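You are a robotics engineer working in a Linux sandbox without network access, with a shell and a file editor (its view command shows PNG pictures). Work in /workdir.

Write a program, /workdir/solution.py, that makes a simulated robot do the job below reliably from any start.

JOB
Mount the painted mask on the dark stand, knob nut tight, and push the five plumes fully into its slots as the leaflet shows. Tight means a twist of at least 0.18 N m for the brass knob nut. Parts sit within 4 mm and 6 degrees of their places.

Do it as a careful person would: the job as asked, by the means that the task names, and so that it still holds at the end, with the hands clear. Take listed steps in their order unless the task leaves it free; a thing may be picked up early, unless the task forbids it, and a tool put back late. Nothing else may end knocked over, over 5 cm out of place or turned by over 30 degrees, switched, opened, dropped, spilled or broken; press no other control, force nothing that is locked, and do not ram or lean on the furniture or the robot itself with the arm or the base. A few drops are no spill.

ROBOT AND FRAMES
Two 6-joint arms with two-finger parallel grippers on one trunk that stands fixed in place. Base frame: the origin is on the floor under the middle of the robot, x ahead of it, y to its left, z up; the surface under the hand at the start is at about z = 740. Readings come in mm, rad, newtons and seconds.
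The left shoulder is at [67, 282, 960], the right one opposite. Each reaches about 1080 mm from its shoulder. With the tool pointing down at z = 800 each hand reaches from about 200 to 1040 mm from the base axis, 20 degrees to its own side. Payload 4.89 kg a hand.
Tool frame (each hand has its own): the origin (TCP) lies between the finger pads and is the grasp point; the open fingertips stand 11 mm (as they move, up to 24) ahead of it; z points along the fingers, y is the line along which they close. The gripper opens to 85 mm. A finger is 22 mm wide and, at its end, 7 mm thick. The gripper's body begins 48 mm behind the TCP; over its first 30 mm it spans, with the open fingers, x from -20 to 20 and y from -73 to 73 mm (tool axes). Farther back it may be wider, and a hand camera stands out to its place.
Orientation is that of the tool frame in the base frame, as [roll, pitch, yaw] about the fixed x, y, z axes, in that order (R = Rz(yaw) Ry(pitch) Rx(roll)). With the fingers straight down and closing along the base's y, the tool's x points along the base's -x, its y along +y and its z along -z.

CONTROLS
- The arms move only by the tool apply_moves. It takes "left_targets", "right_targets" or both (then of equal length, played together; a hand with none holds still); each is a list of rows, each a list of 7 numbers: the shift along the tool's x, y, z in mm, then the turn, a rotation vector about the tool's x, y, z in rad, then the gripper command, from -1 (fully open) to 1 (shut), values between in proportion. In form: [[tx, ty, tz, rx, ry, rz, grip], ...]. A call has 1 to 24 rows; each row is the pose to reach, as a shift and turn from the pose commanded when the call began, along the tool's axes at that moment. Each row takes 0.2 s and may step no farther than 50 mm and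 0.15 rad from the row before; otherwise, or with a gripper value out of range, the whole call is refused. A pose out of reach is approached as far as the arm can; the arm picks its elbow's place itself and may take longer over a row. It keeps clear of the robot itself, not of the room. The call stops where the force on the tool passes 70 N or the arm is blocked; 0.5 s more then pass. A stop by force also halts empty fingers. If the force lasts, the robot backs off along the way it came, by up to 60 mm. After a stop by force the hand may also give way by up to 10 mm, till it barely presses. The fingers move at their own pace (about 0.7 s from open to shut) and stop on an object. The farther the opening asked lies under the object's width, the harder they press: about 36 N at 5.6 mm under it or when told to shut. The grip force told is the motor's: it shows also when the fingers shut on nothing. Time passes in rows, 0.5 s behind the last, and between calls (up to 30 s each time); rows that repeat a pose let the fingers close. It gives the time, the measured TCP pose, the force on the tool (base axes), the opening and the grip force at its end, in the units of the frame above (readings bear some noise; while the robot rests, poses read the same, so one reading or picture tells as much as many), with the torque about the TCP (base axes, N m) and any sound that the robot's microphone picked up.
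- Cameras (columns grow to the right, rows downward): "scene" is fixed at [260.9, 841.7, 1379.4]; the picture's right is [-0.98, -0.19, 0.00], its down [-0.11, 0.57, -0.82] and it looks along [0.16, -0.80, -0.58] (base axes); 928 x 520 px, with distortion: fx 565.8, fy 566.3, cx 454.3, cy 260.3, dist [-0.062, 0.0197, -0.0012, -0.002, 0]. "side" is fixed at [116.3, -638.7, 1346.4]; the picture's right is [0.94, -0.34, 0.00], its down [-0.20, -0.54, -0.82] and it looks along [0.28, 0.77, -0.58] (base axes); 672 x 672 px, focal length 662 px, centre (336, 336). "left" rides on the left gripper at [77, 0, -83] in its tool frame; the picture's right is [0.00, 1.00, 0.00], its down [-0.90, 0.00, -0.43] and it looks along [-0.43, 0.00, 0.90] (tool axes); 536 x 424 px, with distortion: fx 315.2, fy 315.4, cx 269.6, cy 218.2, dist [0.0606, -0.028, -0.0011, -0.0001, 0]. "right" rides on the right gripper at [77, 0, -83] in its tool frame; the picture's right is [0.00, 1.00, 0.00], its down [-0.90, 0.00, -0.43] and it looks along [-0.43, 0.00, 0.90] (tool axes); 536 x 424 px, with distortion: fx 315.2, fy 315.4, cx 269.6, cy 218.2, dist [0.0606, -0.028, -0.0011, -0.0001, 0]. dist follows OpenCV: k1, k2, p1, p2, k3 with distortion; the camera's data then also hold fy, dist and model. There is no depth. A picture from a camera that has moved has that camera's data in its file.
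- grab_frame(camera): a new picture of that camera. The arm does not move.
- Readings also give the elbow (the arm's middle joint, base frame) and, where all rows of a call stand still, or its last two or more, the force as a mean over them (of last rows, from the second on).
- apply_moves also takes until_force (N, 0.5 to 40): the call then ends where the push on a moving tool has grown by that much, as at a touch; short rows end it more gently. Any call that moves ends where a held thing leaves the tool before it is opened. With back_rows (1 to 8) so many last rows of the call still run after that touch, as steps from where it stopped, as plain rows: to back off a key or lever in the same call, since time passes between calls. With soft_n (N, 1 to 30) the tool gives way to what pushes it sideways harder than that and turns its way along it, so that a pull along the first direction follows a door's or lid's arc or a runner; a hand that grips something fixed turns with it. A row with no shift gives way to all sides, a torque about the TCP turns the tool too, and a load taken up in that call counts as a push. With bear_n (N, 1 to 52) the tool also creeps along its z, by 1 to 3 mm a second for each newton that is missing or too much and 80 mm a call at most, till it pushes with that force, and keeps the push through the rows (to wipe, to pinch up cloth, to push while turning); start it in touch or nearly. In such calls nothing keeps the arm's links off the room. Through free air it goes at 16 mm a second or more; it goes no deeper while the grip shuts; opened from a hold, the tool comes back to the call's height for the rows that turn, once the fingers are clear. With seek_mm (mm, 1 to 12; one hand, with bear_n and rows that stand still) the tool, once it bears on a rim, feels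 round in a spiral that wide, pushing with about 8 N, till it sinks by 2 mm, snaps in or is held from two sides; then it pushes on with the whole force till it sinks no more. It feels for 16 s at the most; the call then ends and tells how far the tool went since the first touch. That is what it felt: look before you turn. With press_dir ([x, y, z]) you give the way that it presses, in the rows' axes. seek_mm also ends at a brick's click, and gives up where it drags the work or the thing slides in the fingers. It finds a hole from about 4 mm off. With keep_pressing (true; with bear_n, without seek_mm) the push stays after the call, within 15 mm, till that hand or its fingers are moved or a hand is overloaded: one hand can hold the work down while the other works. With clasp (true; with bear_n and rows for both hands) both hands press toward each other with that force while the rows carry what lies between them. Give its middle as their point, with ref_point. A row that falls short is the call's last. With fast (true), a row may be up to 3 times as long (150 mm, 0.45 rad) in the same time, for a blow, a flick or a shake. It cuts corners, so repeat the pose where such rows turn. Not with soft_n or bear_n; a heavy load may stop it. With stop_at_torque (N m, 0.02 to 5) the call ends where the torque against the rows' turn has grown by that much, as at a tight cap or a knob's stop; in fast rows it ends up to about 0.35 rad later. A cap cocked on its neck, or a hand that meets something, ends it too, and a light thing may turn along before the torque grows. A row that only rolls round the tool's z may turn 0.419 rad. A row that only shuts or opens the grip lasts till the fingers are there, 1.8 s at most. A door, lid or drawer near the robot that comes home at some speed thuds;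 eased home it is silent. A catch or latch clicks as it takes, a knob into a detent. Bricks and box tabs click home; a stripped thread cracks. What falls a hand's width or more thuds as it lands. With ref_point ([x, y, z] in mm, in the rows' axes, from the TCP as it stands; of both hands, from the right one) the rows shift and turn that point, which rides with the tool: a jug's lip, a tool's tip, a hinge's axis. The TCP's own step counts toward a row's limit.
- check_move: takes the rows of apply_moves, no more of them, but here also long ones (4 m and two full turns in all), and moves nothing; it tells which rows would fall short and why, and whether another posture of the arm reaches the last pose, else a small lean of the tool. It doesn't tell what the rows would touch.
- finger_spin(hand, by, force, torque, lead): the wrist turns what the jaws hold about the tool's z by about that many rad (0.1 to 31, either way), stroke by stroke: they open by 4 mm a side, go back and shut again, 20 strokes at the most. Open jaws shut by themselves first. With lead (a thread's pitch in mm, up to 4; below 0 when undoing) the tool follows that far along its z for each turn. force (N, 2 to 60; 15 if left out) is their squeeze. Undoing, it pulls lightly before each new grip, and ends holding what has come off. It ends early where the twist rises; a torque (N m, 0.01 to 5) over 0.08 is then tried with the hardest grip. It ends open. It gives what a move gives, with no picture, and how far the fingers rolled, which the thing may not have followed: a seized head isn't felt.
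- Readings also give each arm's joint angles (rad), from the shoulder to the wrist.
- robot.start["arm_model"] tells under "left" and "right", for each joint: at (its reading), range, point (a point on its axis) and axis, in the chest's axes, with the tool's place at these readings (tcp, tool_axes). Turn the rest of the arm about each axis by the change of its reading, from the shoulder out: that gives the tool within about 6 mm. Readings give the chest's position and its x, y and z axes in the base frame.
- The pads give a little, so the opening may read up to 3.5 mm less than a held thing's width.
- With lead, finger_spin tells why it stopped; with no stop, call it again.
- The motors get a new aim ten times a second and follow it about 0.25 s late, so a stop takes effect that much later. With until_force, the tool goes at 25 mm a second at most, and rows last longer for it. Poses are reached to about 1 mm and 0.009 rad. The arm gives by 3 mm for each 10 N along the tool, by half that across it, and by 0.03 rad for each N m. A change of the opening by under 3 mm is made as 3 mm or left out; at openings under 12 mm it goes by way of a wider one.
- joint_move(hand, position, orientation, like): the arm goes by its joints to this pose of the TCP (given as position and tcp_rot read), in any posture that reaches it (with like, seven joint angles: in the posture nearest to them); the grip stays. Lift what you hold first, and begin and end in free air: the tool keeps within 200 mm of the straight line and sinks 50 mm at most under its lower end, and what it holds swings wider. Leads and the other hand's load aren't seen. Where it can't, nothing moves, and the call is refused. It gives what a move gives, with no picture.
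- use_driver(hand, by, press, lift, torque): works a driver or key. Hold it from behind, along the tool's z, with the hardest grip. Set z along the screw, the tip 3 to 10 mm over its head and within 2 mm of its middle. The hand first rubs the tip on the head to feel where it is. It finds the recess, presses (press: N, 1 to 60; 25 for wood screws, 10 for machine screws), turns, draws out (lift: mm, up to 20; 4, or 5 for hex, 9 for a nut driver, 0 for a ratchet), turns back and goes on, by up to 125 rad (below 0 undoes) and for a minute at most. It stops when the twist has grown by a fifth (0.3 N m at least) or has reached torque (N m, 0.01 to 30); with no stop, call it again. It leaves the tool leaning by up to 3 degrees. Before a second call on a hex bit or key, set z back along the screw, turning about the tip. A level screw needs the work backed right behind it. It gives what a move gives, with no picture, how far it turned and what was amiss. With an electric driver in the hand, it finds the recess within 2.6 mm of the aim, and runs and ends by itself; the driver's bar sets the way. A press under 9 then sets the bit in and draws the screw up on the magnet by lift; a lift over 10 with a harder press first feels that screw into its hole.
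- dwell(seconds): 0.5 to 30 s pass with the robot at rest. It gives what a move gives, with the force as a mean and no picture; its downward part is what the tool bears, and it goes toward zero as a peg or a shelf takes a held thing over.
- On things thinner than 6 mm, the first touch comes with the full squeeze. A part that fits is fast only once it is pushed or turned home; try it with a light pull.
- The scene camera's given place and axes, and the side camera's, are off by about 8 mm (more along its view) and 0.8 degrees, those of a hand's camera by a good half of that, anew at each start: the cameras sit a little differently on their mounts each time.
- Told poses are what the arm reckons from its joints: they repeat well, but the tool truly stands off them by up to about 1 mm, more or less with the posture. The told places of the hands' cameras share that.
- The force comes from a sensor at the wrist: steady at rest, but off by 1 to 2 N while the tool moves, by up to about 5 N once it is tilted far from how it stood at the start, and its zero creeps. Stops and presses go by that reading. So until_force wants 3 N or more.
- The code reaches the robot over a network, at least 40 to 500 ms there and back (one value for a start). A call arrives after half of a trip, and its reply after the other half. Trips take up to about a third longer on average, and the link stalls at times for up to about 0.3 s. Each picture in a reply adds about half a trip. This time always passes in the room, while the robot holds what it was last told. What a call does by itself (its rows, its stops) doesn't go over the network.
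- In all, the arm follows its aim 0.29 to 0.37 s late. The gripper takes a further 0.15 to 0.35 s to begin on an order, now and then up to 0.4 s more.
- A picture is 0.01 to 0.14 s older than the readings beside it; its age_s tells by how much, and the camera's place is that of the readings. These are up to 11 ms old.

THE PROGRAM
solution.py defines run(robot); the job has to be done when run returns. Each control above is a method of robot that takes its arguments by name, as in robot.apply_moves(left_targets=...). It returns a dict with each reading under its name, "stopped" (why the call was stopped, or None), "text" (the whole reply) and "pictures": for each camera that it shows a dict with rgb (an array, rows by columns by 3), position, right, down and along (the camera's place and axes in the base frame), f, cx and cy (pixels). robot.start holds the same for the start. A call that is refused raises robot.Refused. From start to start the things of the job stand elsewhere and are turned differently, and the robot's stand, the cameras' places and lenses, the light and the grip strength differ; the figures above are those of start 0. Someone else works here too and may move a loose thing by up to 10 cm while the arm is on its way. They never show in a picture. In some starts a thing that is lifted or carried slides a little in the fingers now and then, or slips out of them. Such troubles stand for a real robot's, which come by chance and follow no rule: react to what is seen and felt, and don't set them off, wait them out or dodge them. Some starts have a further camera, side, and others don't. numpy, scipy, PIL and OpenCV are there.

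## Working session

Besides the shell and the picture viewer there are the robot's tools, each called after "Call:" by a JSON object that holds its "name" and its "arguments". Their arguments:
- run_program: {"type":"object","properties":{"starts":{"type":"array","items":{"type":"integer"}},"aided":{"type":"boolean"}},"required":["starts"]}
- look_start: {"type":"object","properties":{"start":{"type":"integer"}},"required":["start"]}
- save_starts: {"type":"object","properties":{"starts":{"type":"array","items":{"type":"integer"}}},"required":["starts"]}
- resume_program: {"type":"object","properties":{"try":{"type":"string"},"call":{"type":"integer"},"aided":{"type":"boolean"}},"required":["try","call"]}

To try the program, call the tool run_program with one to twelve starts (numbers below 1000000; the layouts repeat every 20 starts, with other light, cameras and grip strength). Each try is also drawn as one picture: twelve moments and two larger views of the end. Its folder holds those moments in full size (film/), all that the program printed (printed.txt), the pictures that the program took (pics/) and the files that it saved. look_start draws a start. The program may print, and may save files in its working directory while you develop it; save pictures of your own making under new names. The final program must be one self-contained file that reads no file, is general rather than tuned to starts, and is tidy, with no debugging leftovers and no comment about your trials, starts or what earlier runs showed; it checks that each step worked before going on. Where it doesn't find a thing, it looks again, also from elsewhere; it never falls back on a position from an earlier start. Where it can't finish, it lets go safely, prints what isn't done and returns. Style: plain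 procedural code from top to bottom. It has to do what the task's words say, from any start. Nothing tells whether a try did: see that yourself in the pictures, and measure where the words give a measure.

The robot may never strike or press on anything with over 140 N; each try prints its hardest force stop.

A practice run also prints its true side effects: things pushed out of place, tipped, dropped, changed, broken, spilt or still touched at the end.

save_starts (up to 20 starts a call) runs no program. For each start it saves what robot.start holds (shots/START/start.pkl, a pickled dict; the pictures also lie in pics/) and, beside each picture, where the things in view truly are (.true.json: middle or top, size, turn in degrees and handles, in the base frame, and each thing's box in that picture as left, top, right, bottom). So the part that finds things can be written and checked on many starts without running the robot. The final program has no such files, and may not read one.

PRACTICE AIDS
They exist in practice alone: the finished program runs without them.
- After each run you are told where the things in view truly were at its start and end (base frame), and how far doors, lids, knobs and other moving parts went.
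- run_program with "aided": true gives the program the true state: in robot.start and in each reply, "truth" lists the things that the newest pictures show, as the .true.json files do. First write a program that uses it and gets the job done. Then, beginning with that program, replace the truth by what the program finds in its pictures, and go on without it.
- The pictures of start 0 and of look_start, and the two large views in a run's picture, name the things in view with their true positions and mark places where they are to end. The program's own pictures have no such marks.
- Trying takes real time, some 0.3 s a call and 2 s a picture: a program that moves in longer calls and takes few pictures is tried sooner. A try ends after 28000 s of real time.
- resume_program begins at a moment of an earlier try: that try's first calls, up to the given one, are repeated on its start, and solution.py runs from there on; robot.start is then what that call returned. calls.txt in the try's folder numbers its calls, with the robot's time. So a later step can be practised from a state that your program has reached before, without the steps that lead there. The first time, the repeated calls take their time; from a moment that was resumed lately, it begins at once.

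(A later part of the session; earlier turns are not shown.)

View /workdir/dev/m0.png

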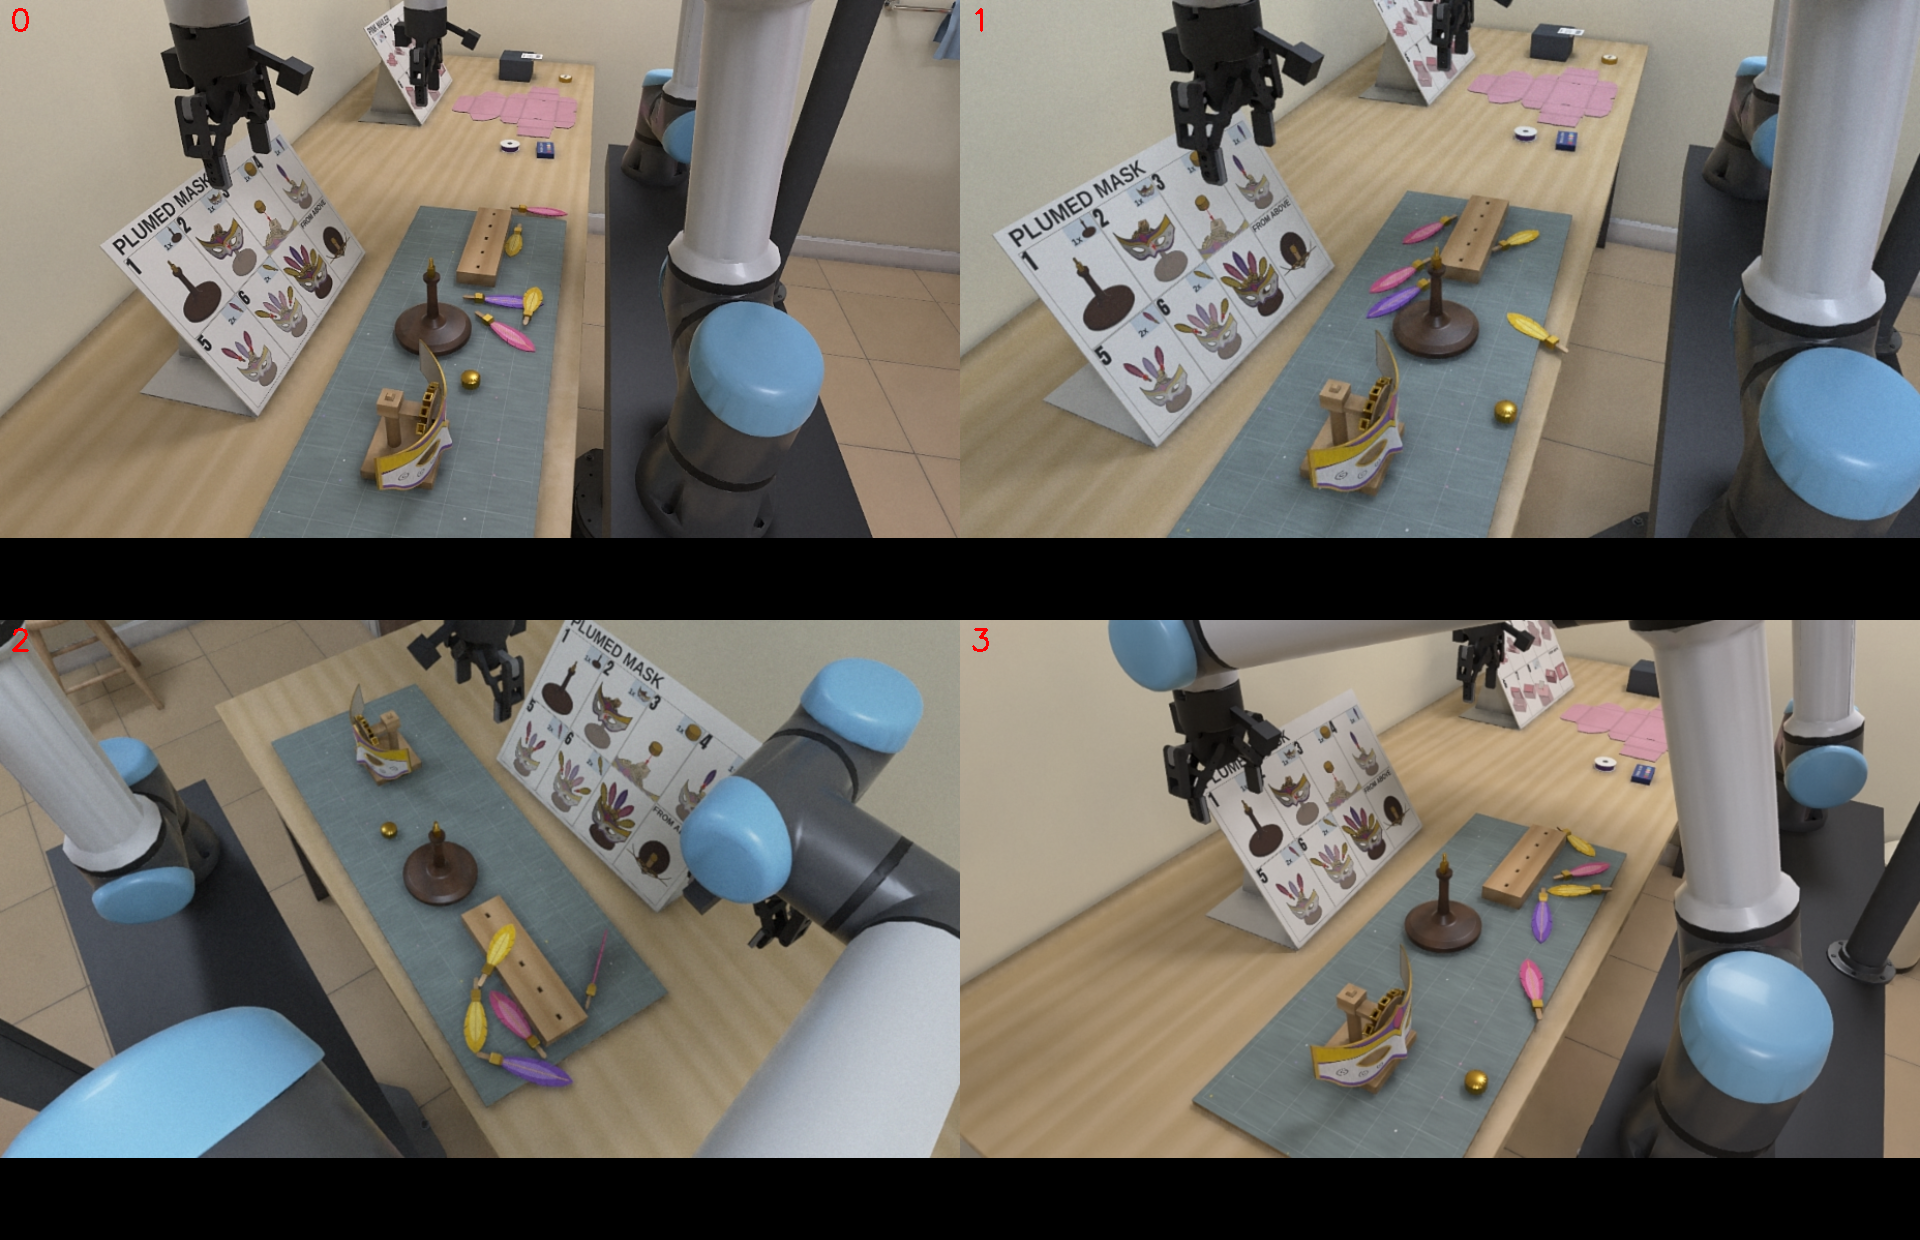

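View /workdir/dev/m4.png

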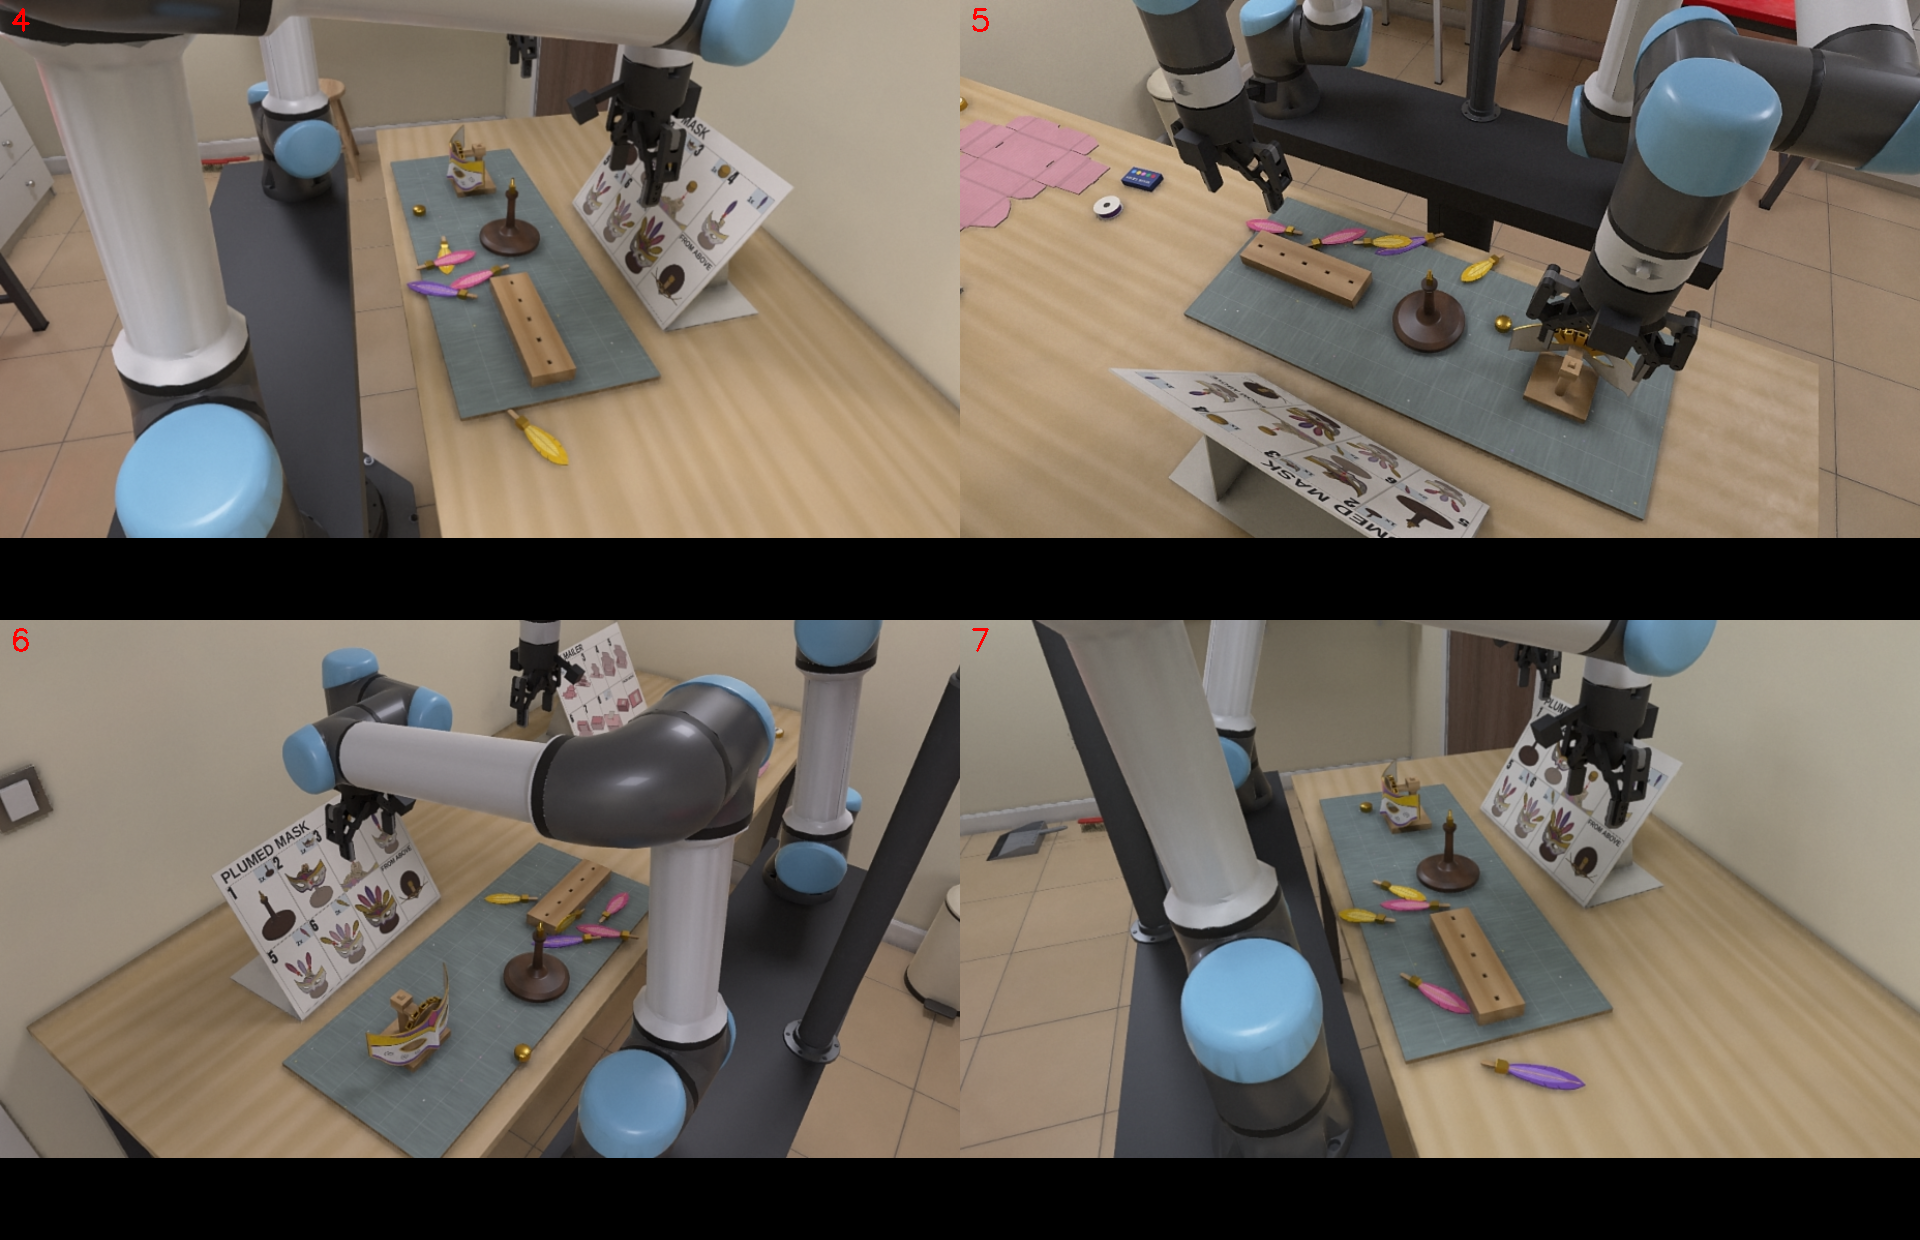

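View /workdir/dev/m16.png

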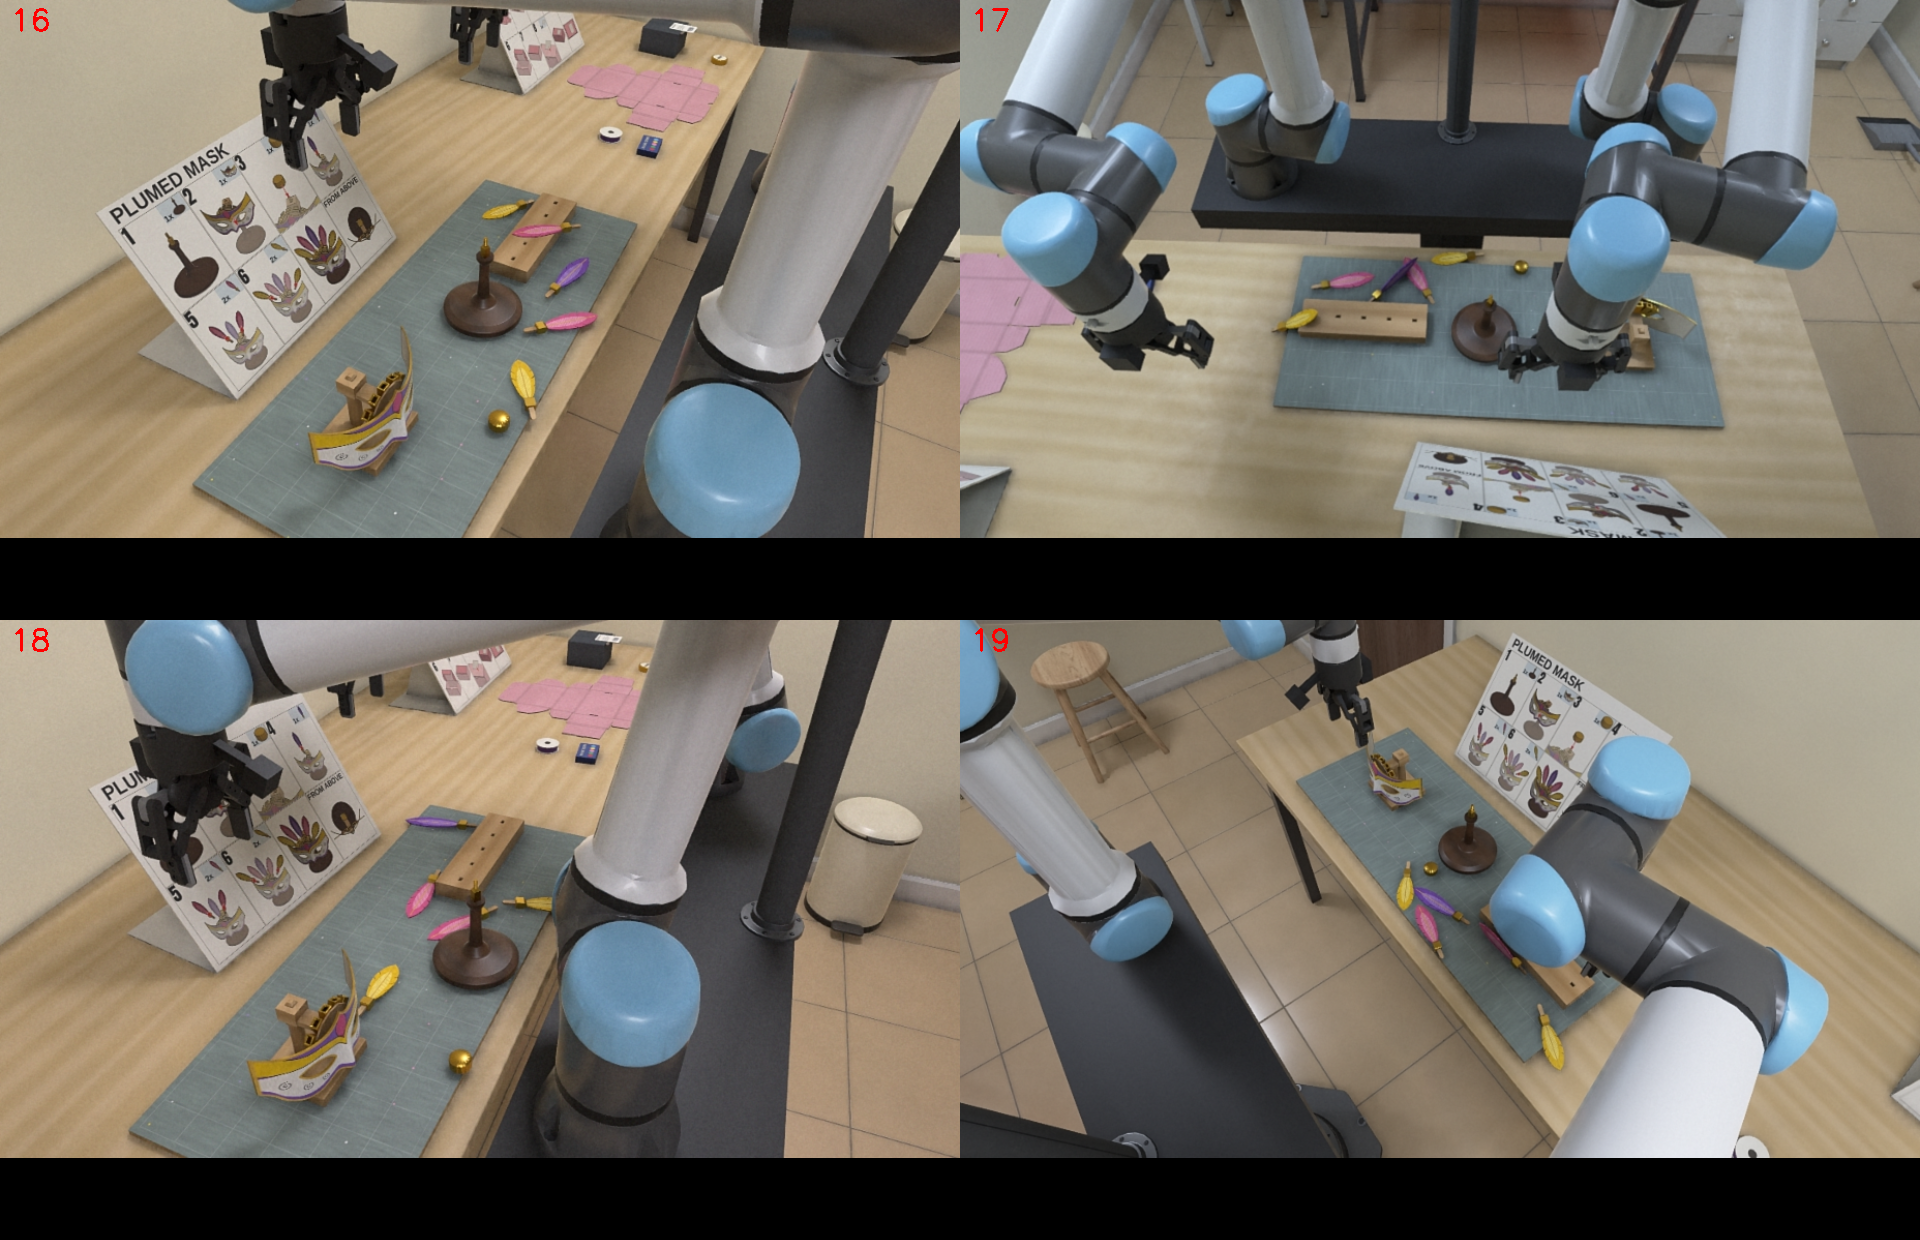

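```bash
cd /workdir && cat > dev/base0.py <<'E'
import numpy as np, pickle, cv2
from scipy.spatial.transform import Rotation as Rot
S={}
def unit(v):
    v=np.asarray(v,float); return v/np.linalg.norm(v)
def pose(h):
    r=S['r']; return np.array(r[h+'_position'],float), Rot.from_euler('xyz',r[h+'_tcp_rot']).as_matrix()
def go(h,p,R,g=-1,step=45,astep=0.14,**kw):
    robot=S['robot']
    while True:
        p0,R0=pose(h)
        d=R0.T@(np.asarray(p,float)-p0); w=Rot.from_matrix(R0.T@R).as_rotvec()
        n=max(1,int(np.ceil(max(np.linalg.norm(d)/step,np.linalg.norm(w)/astep))))
        m=min(n,24)
        rows=[[*(d*(i+1)/n),*(w*(i+1)/n),g] for i in range(m)]
        rows=[[float(x) for x in r] for r in rows]
        S['r']=robot.apply_moves(**{h+'_targets':rows},**kw)
        if S['r']['stopped'] or m==n: break
    p0,R0=pose(h)
    print('go',h,np.round(p,1),'err',np.round(p0-p,1),np.round(Rot.from_matrix(R0.T@R).magnitude(),4),S['r']['stopped'],list(S['r'].get('pictures',{})),'t',S['r']['time'])
    return S['r']
CAMP=np.array([77.,0,-83]); 
CAMR=np.array([[0,1,0],[-0.9026,0,-0.4305],[-0.4305,0,0.9026]]).T
def view_pose(target,along,dist,down):
    a=unit(along); d=np.asarray(down,float); d=unit(d-a*(d@a)); r=np.cross(d,a)
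    Rc=np.array([r,d,a]).T; R=Rc@CAMR.T
    R=Rot.from_matrix(R).as_matrix()
    return np.asarray(target,float)-a*dist-R@CAMP,R
LOG=[]
def snap(c,name=''):
    r=S['robot'].grab_frame(camera=c)
    p=r['pictures'][c]; p=dict(p); p['name']=name; p['read']={k:v for k,v in S['r'].items() if k not in('pictures','text','arm_model')}; p['truth']=r.get('truth'); p['cam']=c
    LOG.append(p); return p
def dump():
    pickle.dump(LOG,open('log.pkl','wb'))
def rz(a): return Rot.from_euler('z',a,degrees=True).as_matrix()
def ry(a): return Rot.from_euler('y',a,degrees=True).as_matrix()
def rx(a): return Rot.from_euler('x',a,degrees=True).as_matrix()
DOWN=np.diag([-1.,1,-1])
E
cat dev/base0.py > solution.py; cat >> solution.py <<'E'
def run(robot):
    S['robot']=robot; S['r']=robot.start
    print(robot.start.get('truth'))
    print([a for a in dir(robot) if not a.startswith('_')])
    # leaflet
    for y in (260,164,70):
        p,R=view_pose([715,y,873],[0.8,0,-0.6],190 if y!=164 else 280,[0,0,1])
        if y==260: go('left',[500,260,1100],DOWN)
        r=go('left',p,R); snap('left','leaf')
    print(r['text'])
    r=robot.grab_frame(camera='left'); print(r.keys(), r['text'])
    go('left',[450,300,1050],DOWN)
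    for al,dn in (([0,0,-1],[1,0,0]),([0.5,0,-1],[1,0,0]),([-0.3,0,-1],[1,0,0]),([1,0,-0.8],[1,0,0])):
        p,R=view_pose([405,395,845],al,170,dn)
        go('left',p,R); snap('left','mask')
    go('left',[450,300,1050],DOWN)
    for al,dn in (([0,0,-1],[1,0,0]),([0.5,0,-1],[1,0,0]),([1,0,-0.8],[1,0,0])):
        p,R=view_pose([439,160,880],al,150,dn)
        go('left',p,R); snap('left','stand')
    dump()
E
```

```text
(no output)
```

Call:
{"name": "run_program", "arguments": {"starts": [0], "aided": true}}

```text
start 0: the program ran to its end; ended at 26 s after 24 calls; force stops 0; side effects: none; picture: runs/002_start0/film.png
truly, at the start (base frame, mm): dark mask stand middle [439.0, 160.0, 821.0], turned -90.0 degrees; painted festival mask middle [402.0, 395.0, 818.0], turned -90.0 degrees; yellow plume middle [291.0, 66.0, 754.0], turned -4.0 degrees; pink plume middle [308.0, -277.0, 744.0], turned 93.0 degrees; purple plume middle [339.0, 63.0, 753.0], turned -84.0 degrees; pink plume middle [326.0, 141.0, 753.0], turned -123.0 degrees; yellow plume middle [343.0, -134.0, 754.0], turned -3.0 degrees; brass knob nut middle [359.0, 261.0, 758.0], turned -2.0 degrees; plume holder middle [395.0, -95.0, 762.0], turned -90.0 degrees; plume leaflet middle [727.0, 164.0, 873.0], turned -92.0 degrees; pale mask rest middle [417.0, 395.0, 801.0], turned -90.0 degrees; plume project board middle [404.0, 160.0, 744.0], turned -90.0 degrees
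truly, at the end (base frame, mm): dark mask stand middle [439.0, 160.0, 821.0], turned -90.0 degrees; painted festival mask middle [402.0, 395.0, 818.0], turned -90.0 degrees; yellow plume middle [291.0, 66.0, 754.0], turned -4.0 degrees; pink plume middle [308.0, -277.0, 744.0], turned 93.0 degrees; purple plume middle [339.0, 63.0, 753.0], turned -84.0 degrees; pink plume middle [326.0, 141.0, 753.0], turned -123.0 degrees; yellow plume middle [343.0, -134.0, 754.0], turned -3.0 degrees; brass knob nut middle [359.0, 261.0, 758.0], turned -2.0 degrees; plume project board middle [404.0, 160.0, 744.0], turned -90.0 degrees; pale mask rest middle [417.0, 395.0, 801.0], turned -90.0 degrees; plume holder middle [395.0, -95.0, 762.0], turned -90.0 degrees; plume leaflet middle [727.0, 164.0, 873.0], turned -92.0 degrees
0]}, {'name': 'brass knob nut', 'centre': [359.0, 261.0, 758.0], 'size': [28.0, 28.0, 19.0], 'yaw': -2.0, 'tilt': 0, 'foot_top_z': [749.0, 768.0]}, {'name': 'plume holder', 'centre': [395.0, -95.0, 762.0], 'size': [236.0, 70.0, 26.0], 'yaw': -90.0, 'tilt': 0, 'foot_top_z': [749.0, 775.0]}, {'name': 'plume leaflet', 'centre': [727.0, 164.0, 873.0], 'size': [420.0, 193.0, 265.0], 'yaw': -92.0, 'tilt': 0, 'foot_top_z': [740.0, 1005.0]}, {'name': 'pale mask rest', 'centre': [417.0, 395.0, 801.0], 'size': [100.0, 92.0, 105.0], 'yaw': -90.0, 'tilt': 0, 'foot_top_z': [749.0, 854.0]}, {'name': 'plume project board', 'centre': [404.0, 160.0, 744.0], 'size': [800.0, 320.0, 9.0], 'yaw': -90.0, 'tilt': 0, 'foot_top_z': [740.0, 749.0]}]
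['Refused', 'start']
go left [ 500  260 1100] err [-0.2 -0.1  0.4] 0.0031 None [] t 1.4
go left [669.7 260.  949.2] err [-0.   0.4 -0.5] 0.01 None [] t 3.4
go left [ 597.7  164.  1003.2] err [-0.6  0.2 -0.9] 0.0057 None [] t 5.0
go left [669.7  70.  949.2] err [-0.7 -0.8  0.5] 0.0065 None [] t 6.6
time: 6.6
left_position: [669.0, 69.2, 949.7]
left_tcp_rot: [-3.14, 0.482, 3.136]
left_wrist_force: [0.0, 0.4, -0.7]
left_wrist_torque: [-0.07, -0.01, -0.05]
left_width: 85.3
left_gripper_force: 0.1
left_joint angles: [0.391, 0.44, 0.0, 1.74, 2.632, 1.745, 0.347]
left_elbow: [224.9, 344.1, 1344.0]
right_position: [528.3, -188.4, 1021.4]
right_tcp_rot: [3.142, 0.0, -3.142]
right_wrist_force: [0.1, 0.2, 0.3]
right_wrist_torque: [-0.03, 0.0, 0.0]
right_width: 85.3
right_gripper_force: 0.0
right_joint angles: [0.201, 0.073, 0.0, 1.808, 1.883, 1.571, 0.201]
right_elbow: [89.0, -407.1, 1383.9]
left joints allow a turn about the tool's z of: [3.316, -2.618]
chest position: [0.1, -0.1, 959.9]
chest axes: [[1.0, -0.0001, -0.0001], [0.0001, 1.0, 0.0], [0.0001, 0.0, 1.0]]
dict_keys(['stopped', 'text', 'taken', 'truth', 'pictures']) taken
go left [ 450  300 1050] err [-0.3 -0.9 -0.4] 0.0098 None [] t 9.4
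go left [438.8 395.  906.9] err [-1.5  0.6  0.1] 0.0077 None [] t 11.0
go left [407.5 395.  915.5] err [ 0.4 -0.1  0.2] 0.004 None [] t 12.8
go left [455.1 395.  894.6] err [ 0.5 -0.2 -0.6] 0.0034 None [] t 15.0
go left [377.7 395.  910.1] err [ 1.7 -0.2  0.7] 0.0125 None [] t 17.8
go left [ 450  300 1050] err [ 0.   0.2 -0.7] 0.0055 None [] t 19.8
go left [472.8 160.  921.9] err [-0.8 -1.2  0.8] 0.0065 None [] t 21.6
go left [450.4 160.  932.6] err [0.3 1.1 0.4] 0.0067 None [] t 23.4
go left [427.3 160.  932.6] err [-0.8 -0.2 -0.8] 0.0015 None [] t 25.4
```

```bash
cd /workdir; ls -R runs/002_start0 | head -60; cat runs/002_start0/calls.txt | head; cat > dev/mont.py <<'E'
import sys,cv2,numpy as np,pickle
def mont(ims,out,cols=2,sc=1.8,labels=None):
    ims=[cv2.resize(i,None,fx=sc,fy=sc,interpolation=cv2.INTER_CUBIC if sc>1 else cv2.INTER_AREA) for i in ims]
    H=max(i.shape[0] for i in ims); W=max(i.shape[1] for i in ims)
    rows=(len(ims)+cols-1)//cols
    c=np.zeros((rows*H,cols*W,3),np.uint8)
    for k,i in enumerate(ims):
        if i.ndim==2: i=cv2.cvtColor(i,cv2.COLOR_GRAY2BGR)
        y,x=k//cols*H,k%cols*W
        c[y:y+i.shape[0],x:x+i.shape[1]]=i
        if labels: cv2.putText(c,str(labels[k]),(x+5,y+18),0,0.55,(0,0,255),1,cv2.LINE_AA)
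    cv2.imwrite(out,c)
if __name__=='__main__':
    L=pickle.load(open(sys.argv[1]+'/log.pkl','rb'))
    idx=eval(sys.argv[2])
    if isinstance(idx,str): idx=[i for i,p in enumerate(L) if p['name'].startswith(idx)]
    mont([L[i]['rgb'][:,:,::-1] for i in idx],'dev/v.png',int(sys.argv[3]),float(sys.argv[4]),[f"{i} {L[i]['name']}" for i in idx])
E
python3 dev/mont.py runs/002_start0 "range(3)" 2 1.8
```

```text
runs/002_start0:
calls.txt
film
film.png
log.pkl
pics
printed.txt
solution.py

runs/002_start0/film:
00_0s.png
01_0s.png
02_5s.png
03_5s.png
04_11s.png
05_11s.png
06_18s.png
07_18s.png
08_23s.png
09_23s.png
10_26s.png
11_26s.png

runs/002_start0/pics:
000_left.json
000_left.png
000_right.json
000_right.png
000_scene.json
000_scene.png
000_side.json
000_side.png
003_left.json
003_left.png
006_left.json
006_left.png
008_left.json
008_left.png
009_left.json
009_left.png
013_left.json
013_left.png
015_left.json
015_left.png
017_left.json
017_left.png
020_left.json
020_left.png
023_left.json
023_left.png
026_left.json
026_left.png
028_left.json
028_left.png
1 1.4 s apply_moves
2 3.4 s apply_moves
3 3.6 s grab_frame
4 5.0 s apply_moves
5 5.2 s grab_frame
6 6.6 s apply_moves
7 6.7 s grab_frame
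8 6.9 s grab_frame
9 9.4 s apply_moves
10 11.0 s apply_moves
```

View /workdir/dev/v.png

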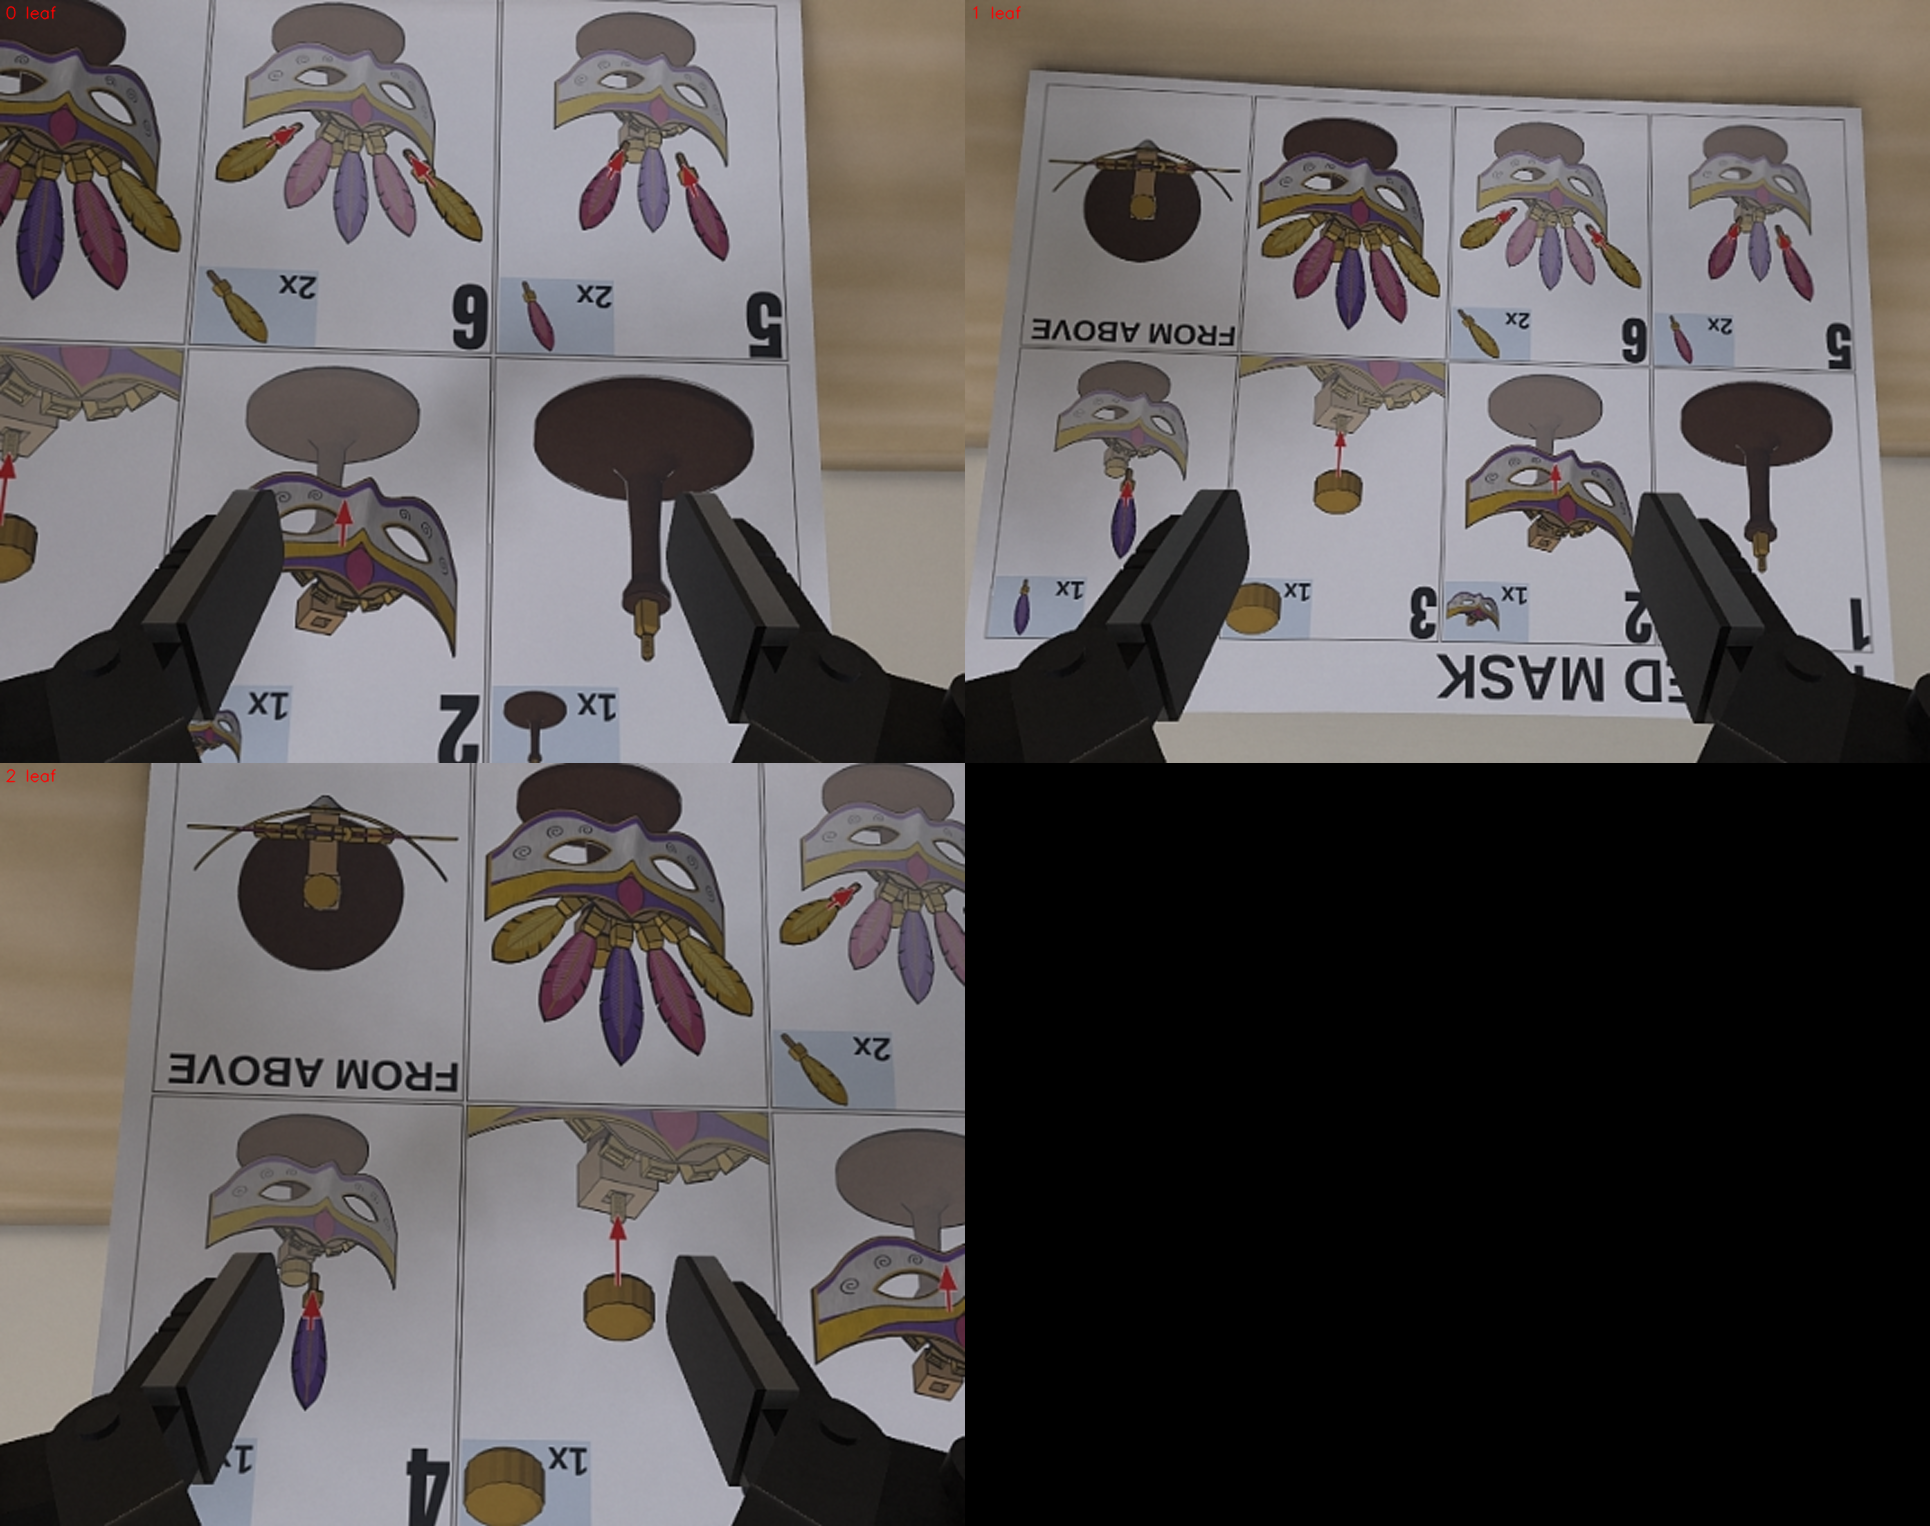

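```bash
cd /workdir && python3 dev/mont.py runs/002_start0 "range(3,7)" 2 1.8; cp dev/v.png dev/v1.png;  python3 dev/mont.py runs/002_start0 "range(7,10)" 3 1.2
```

```text
(no output)
```

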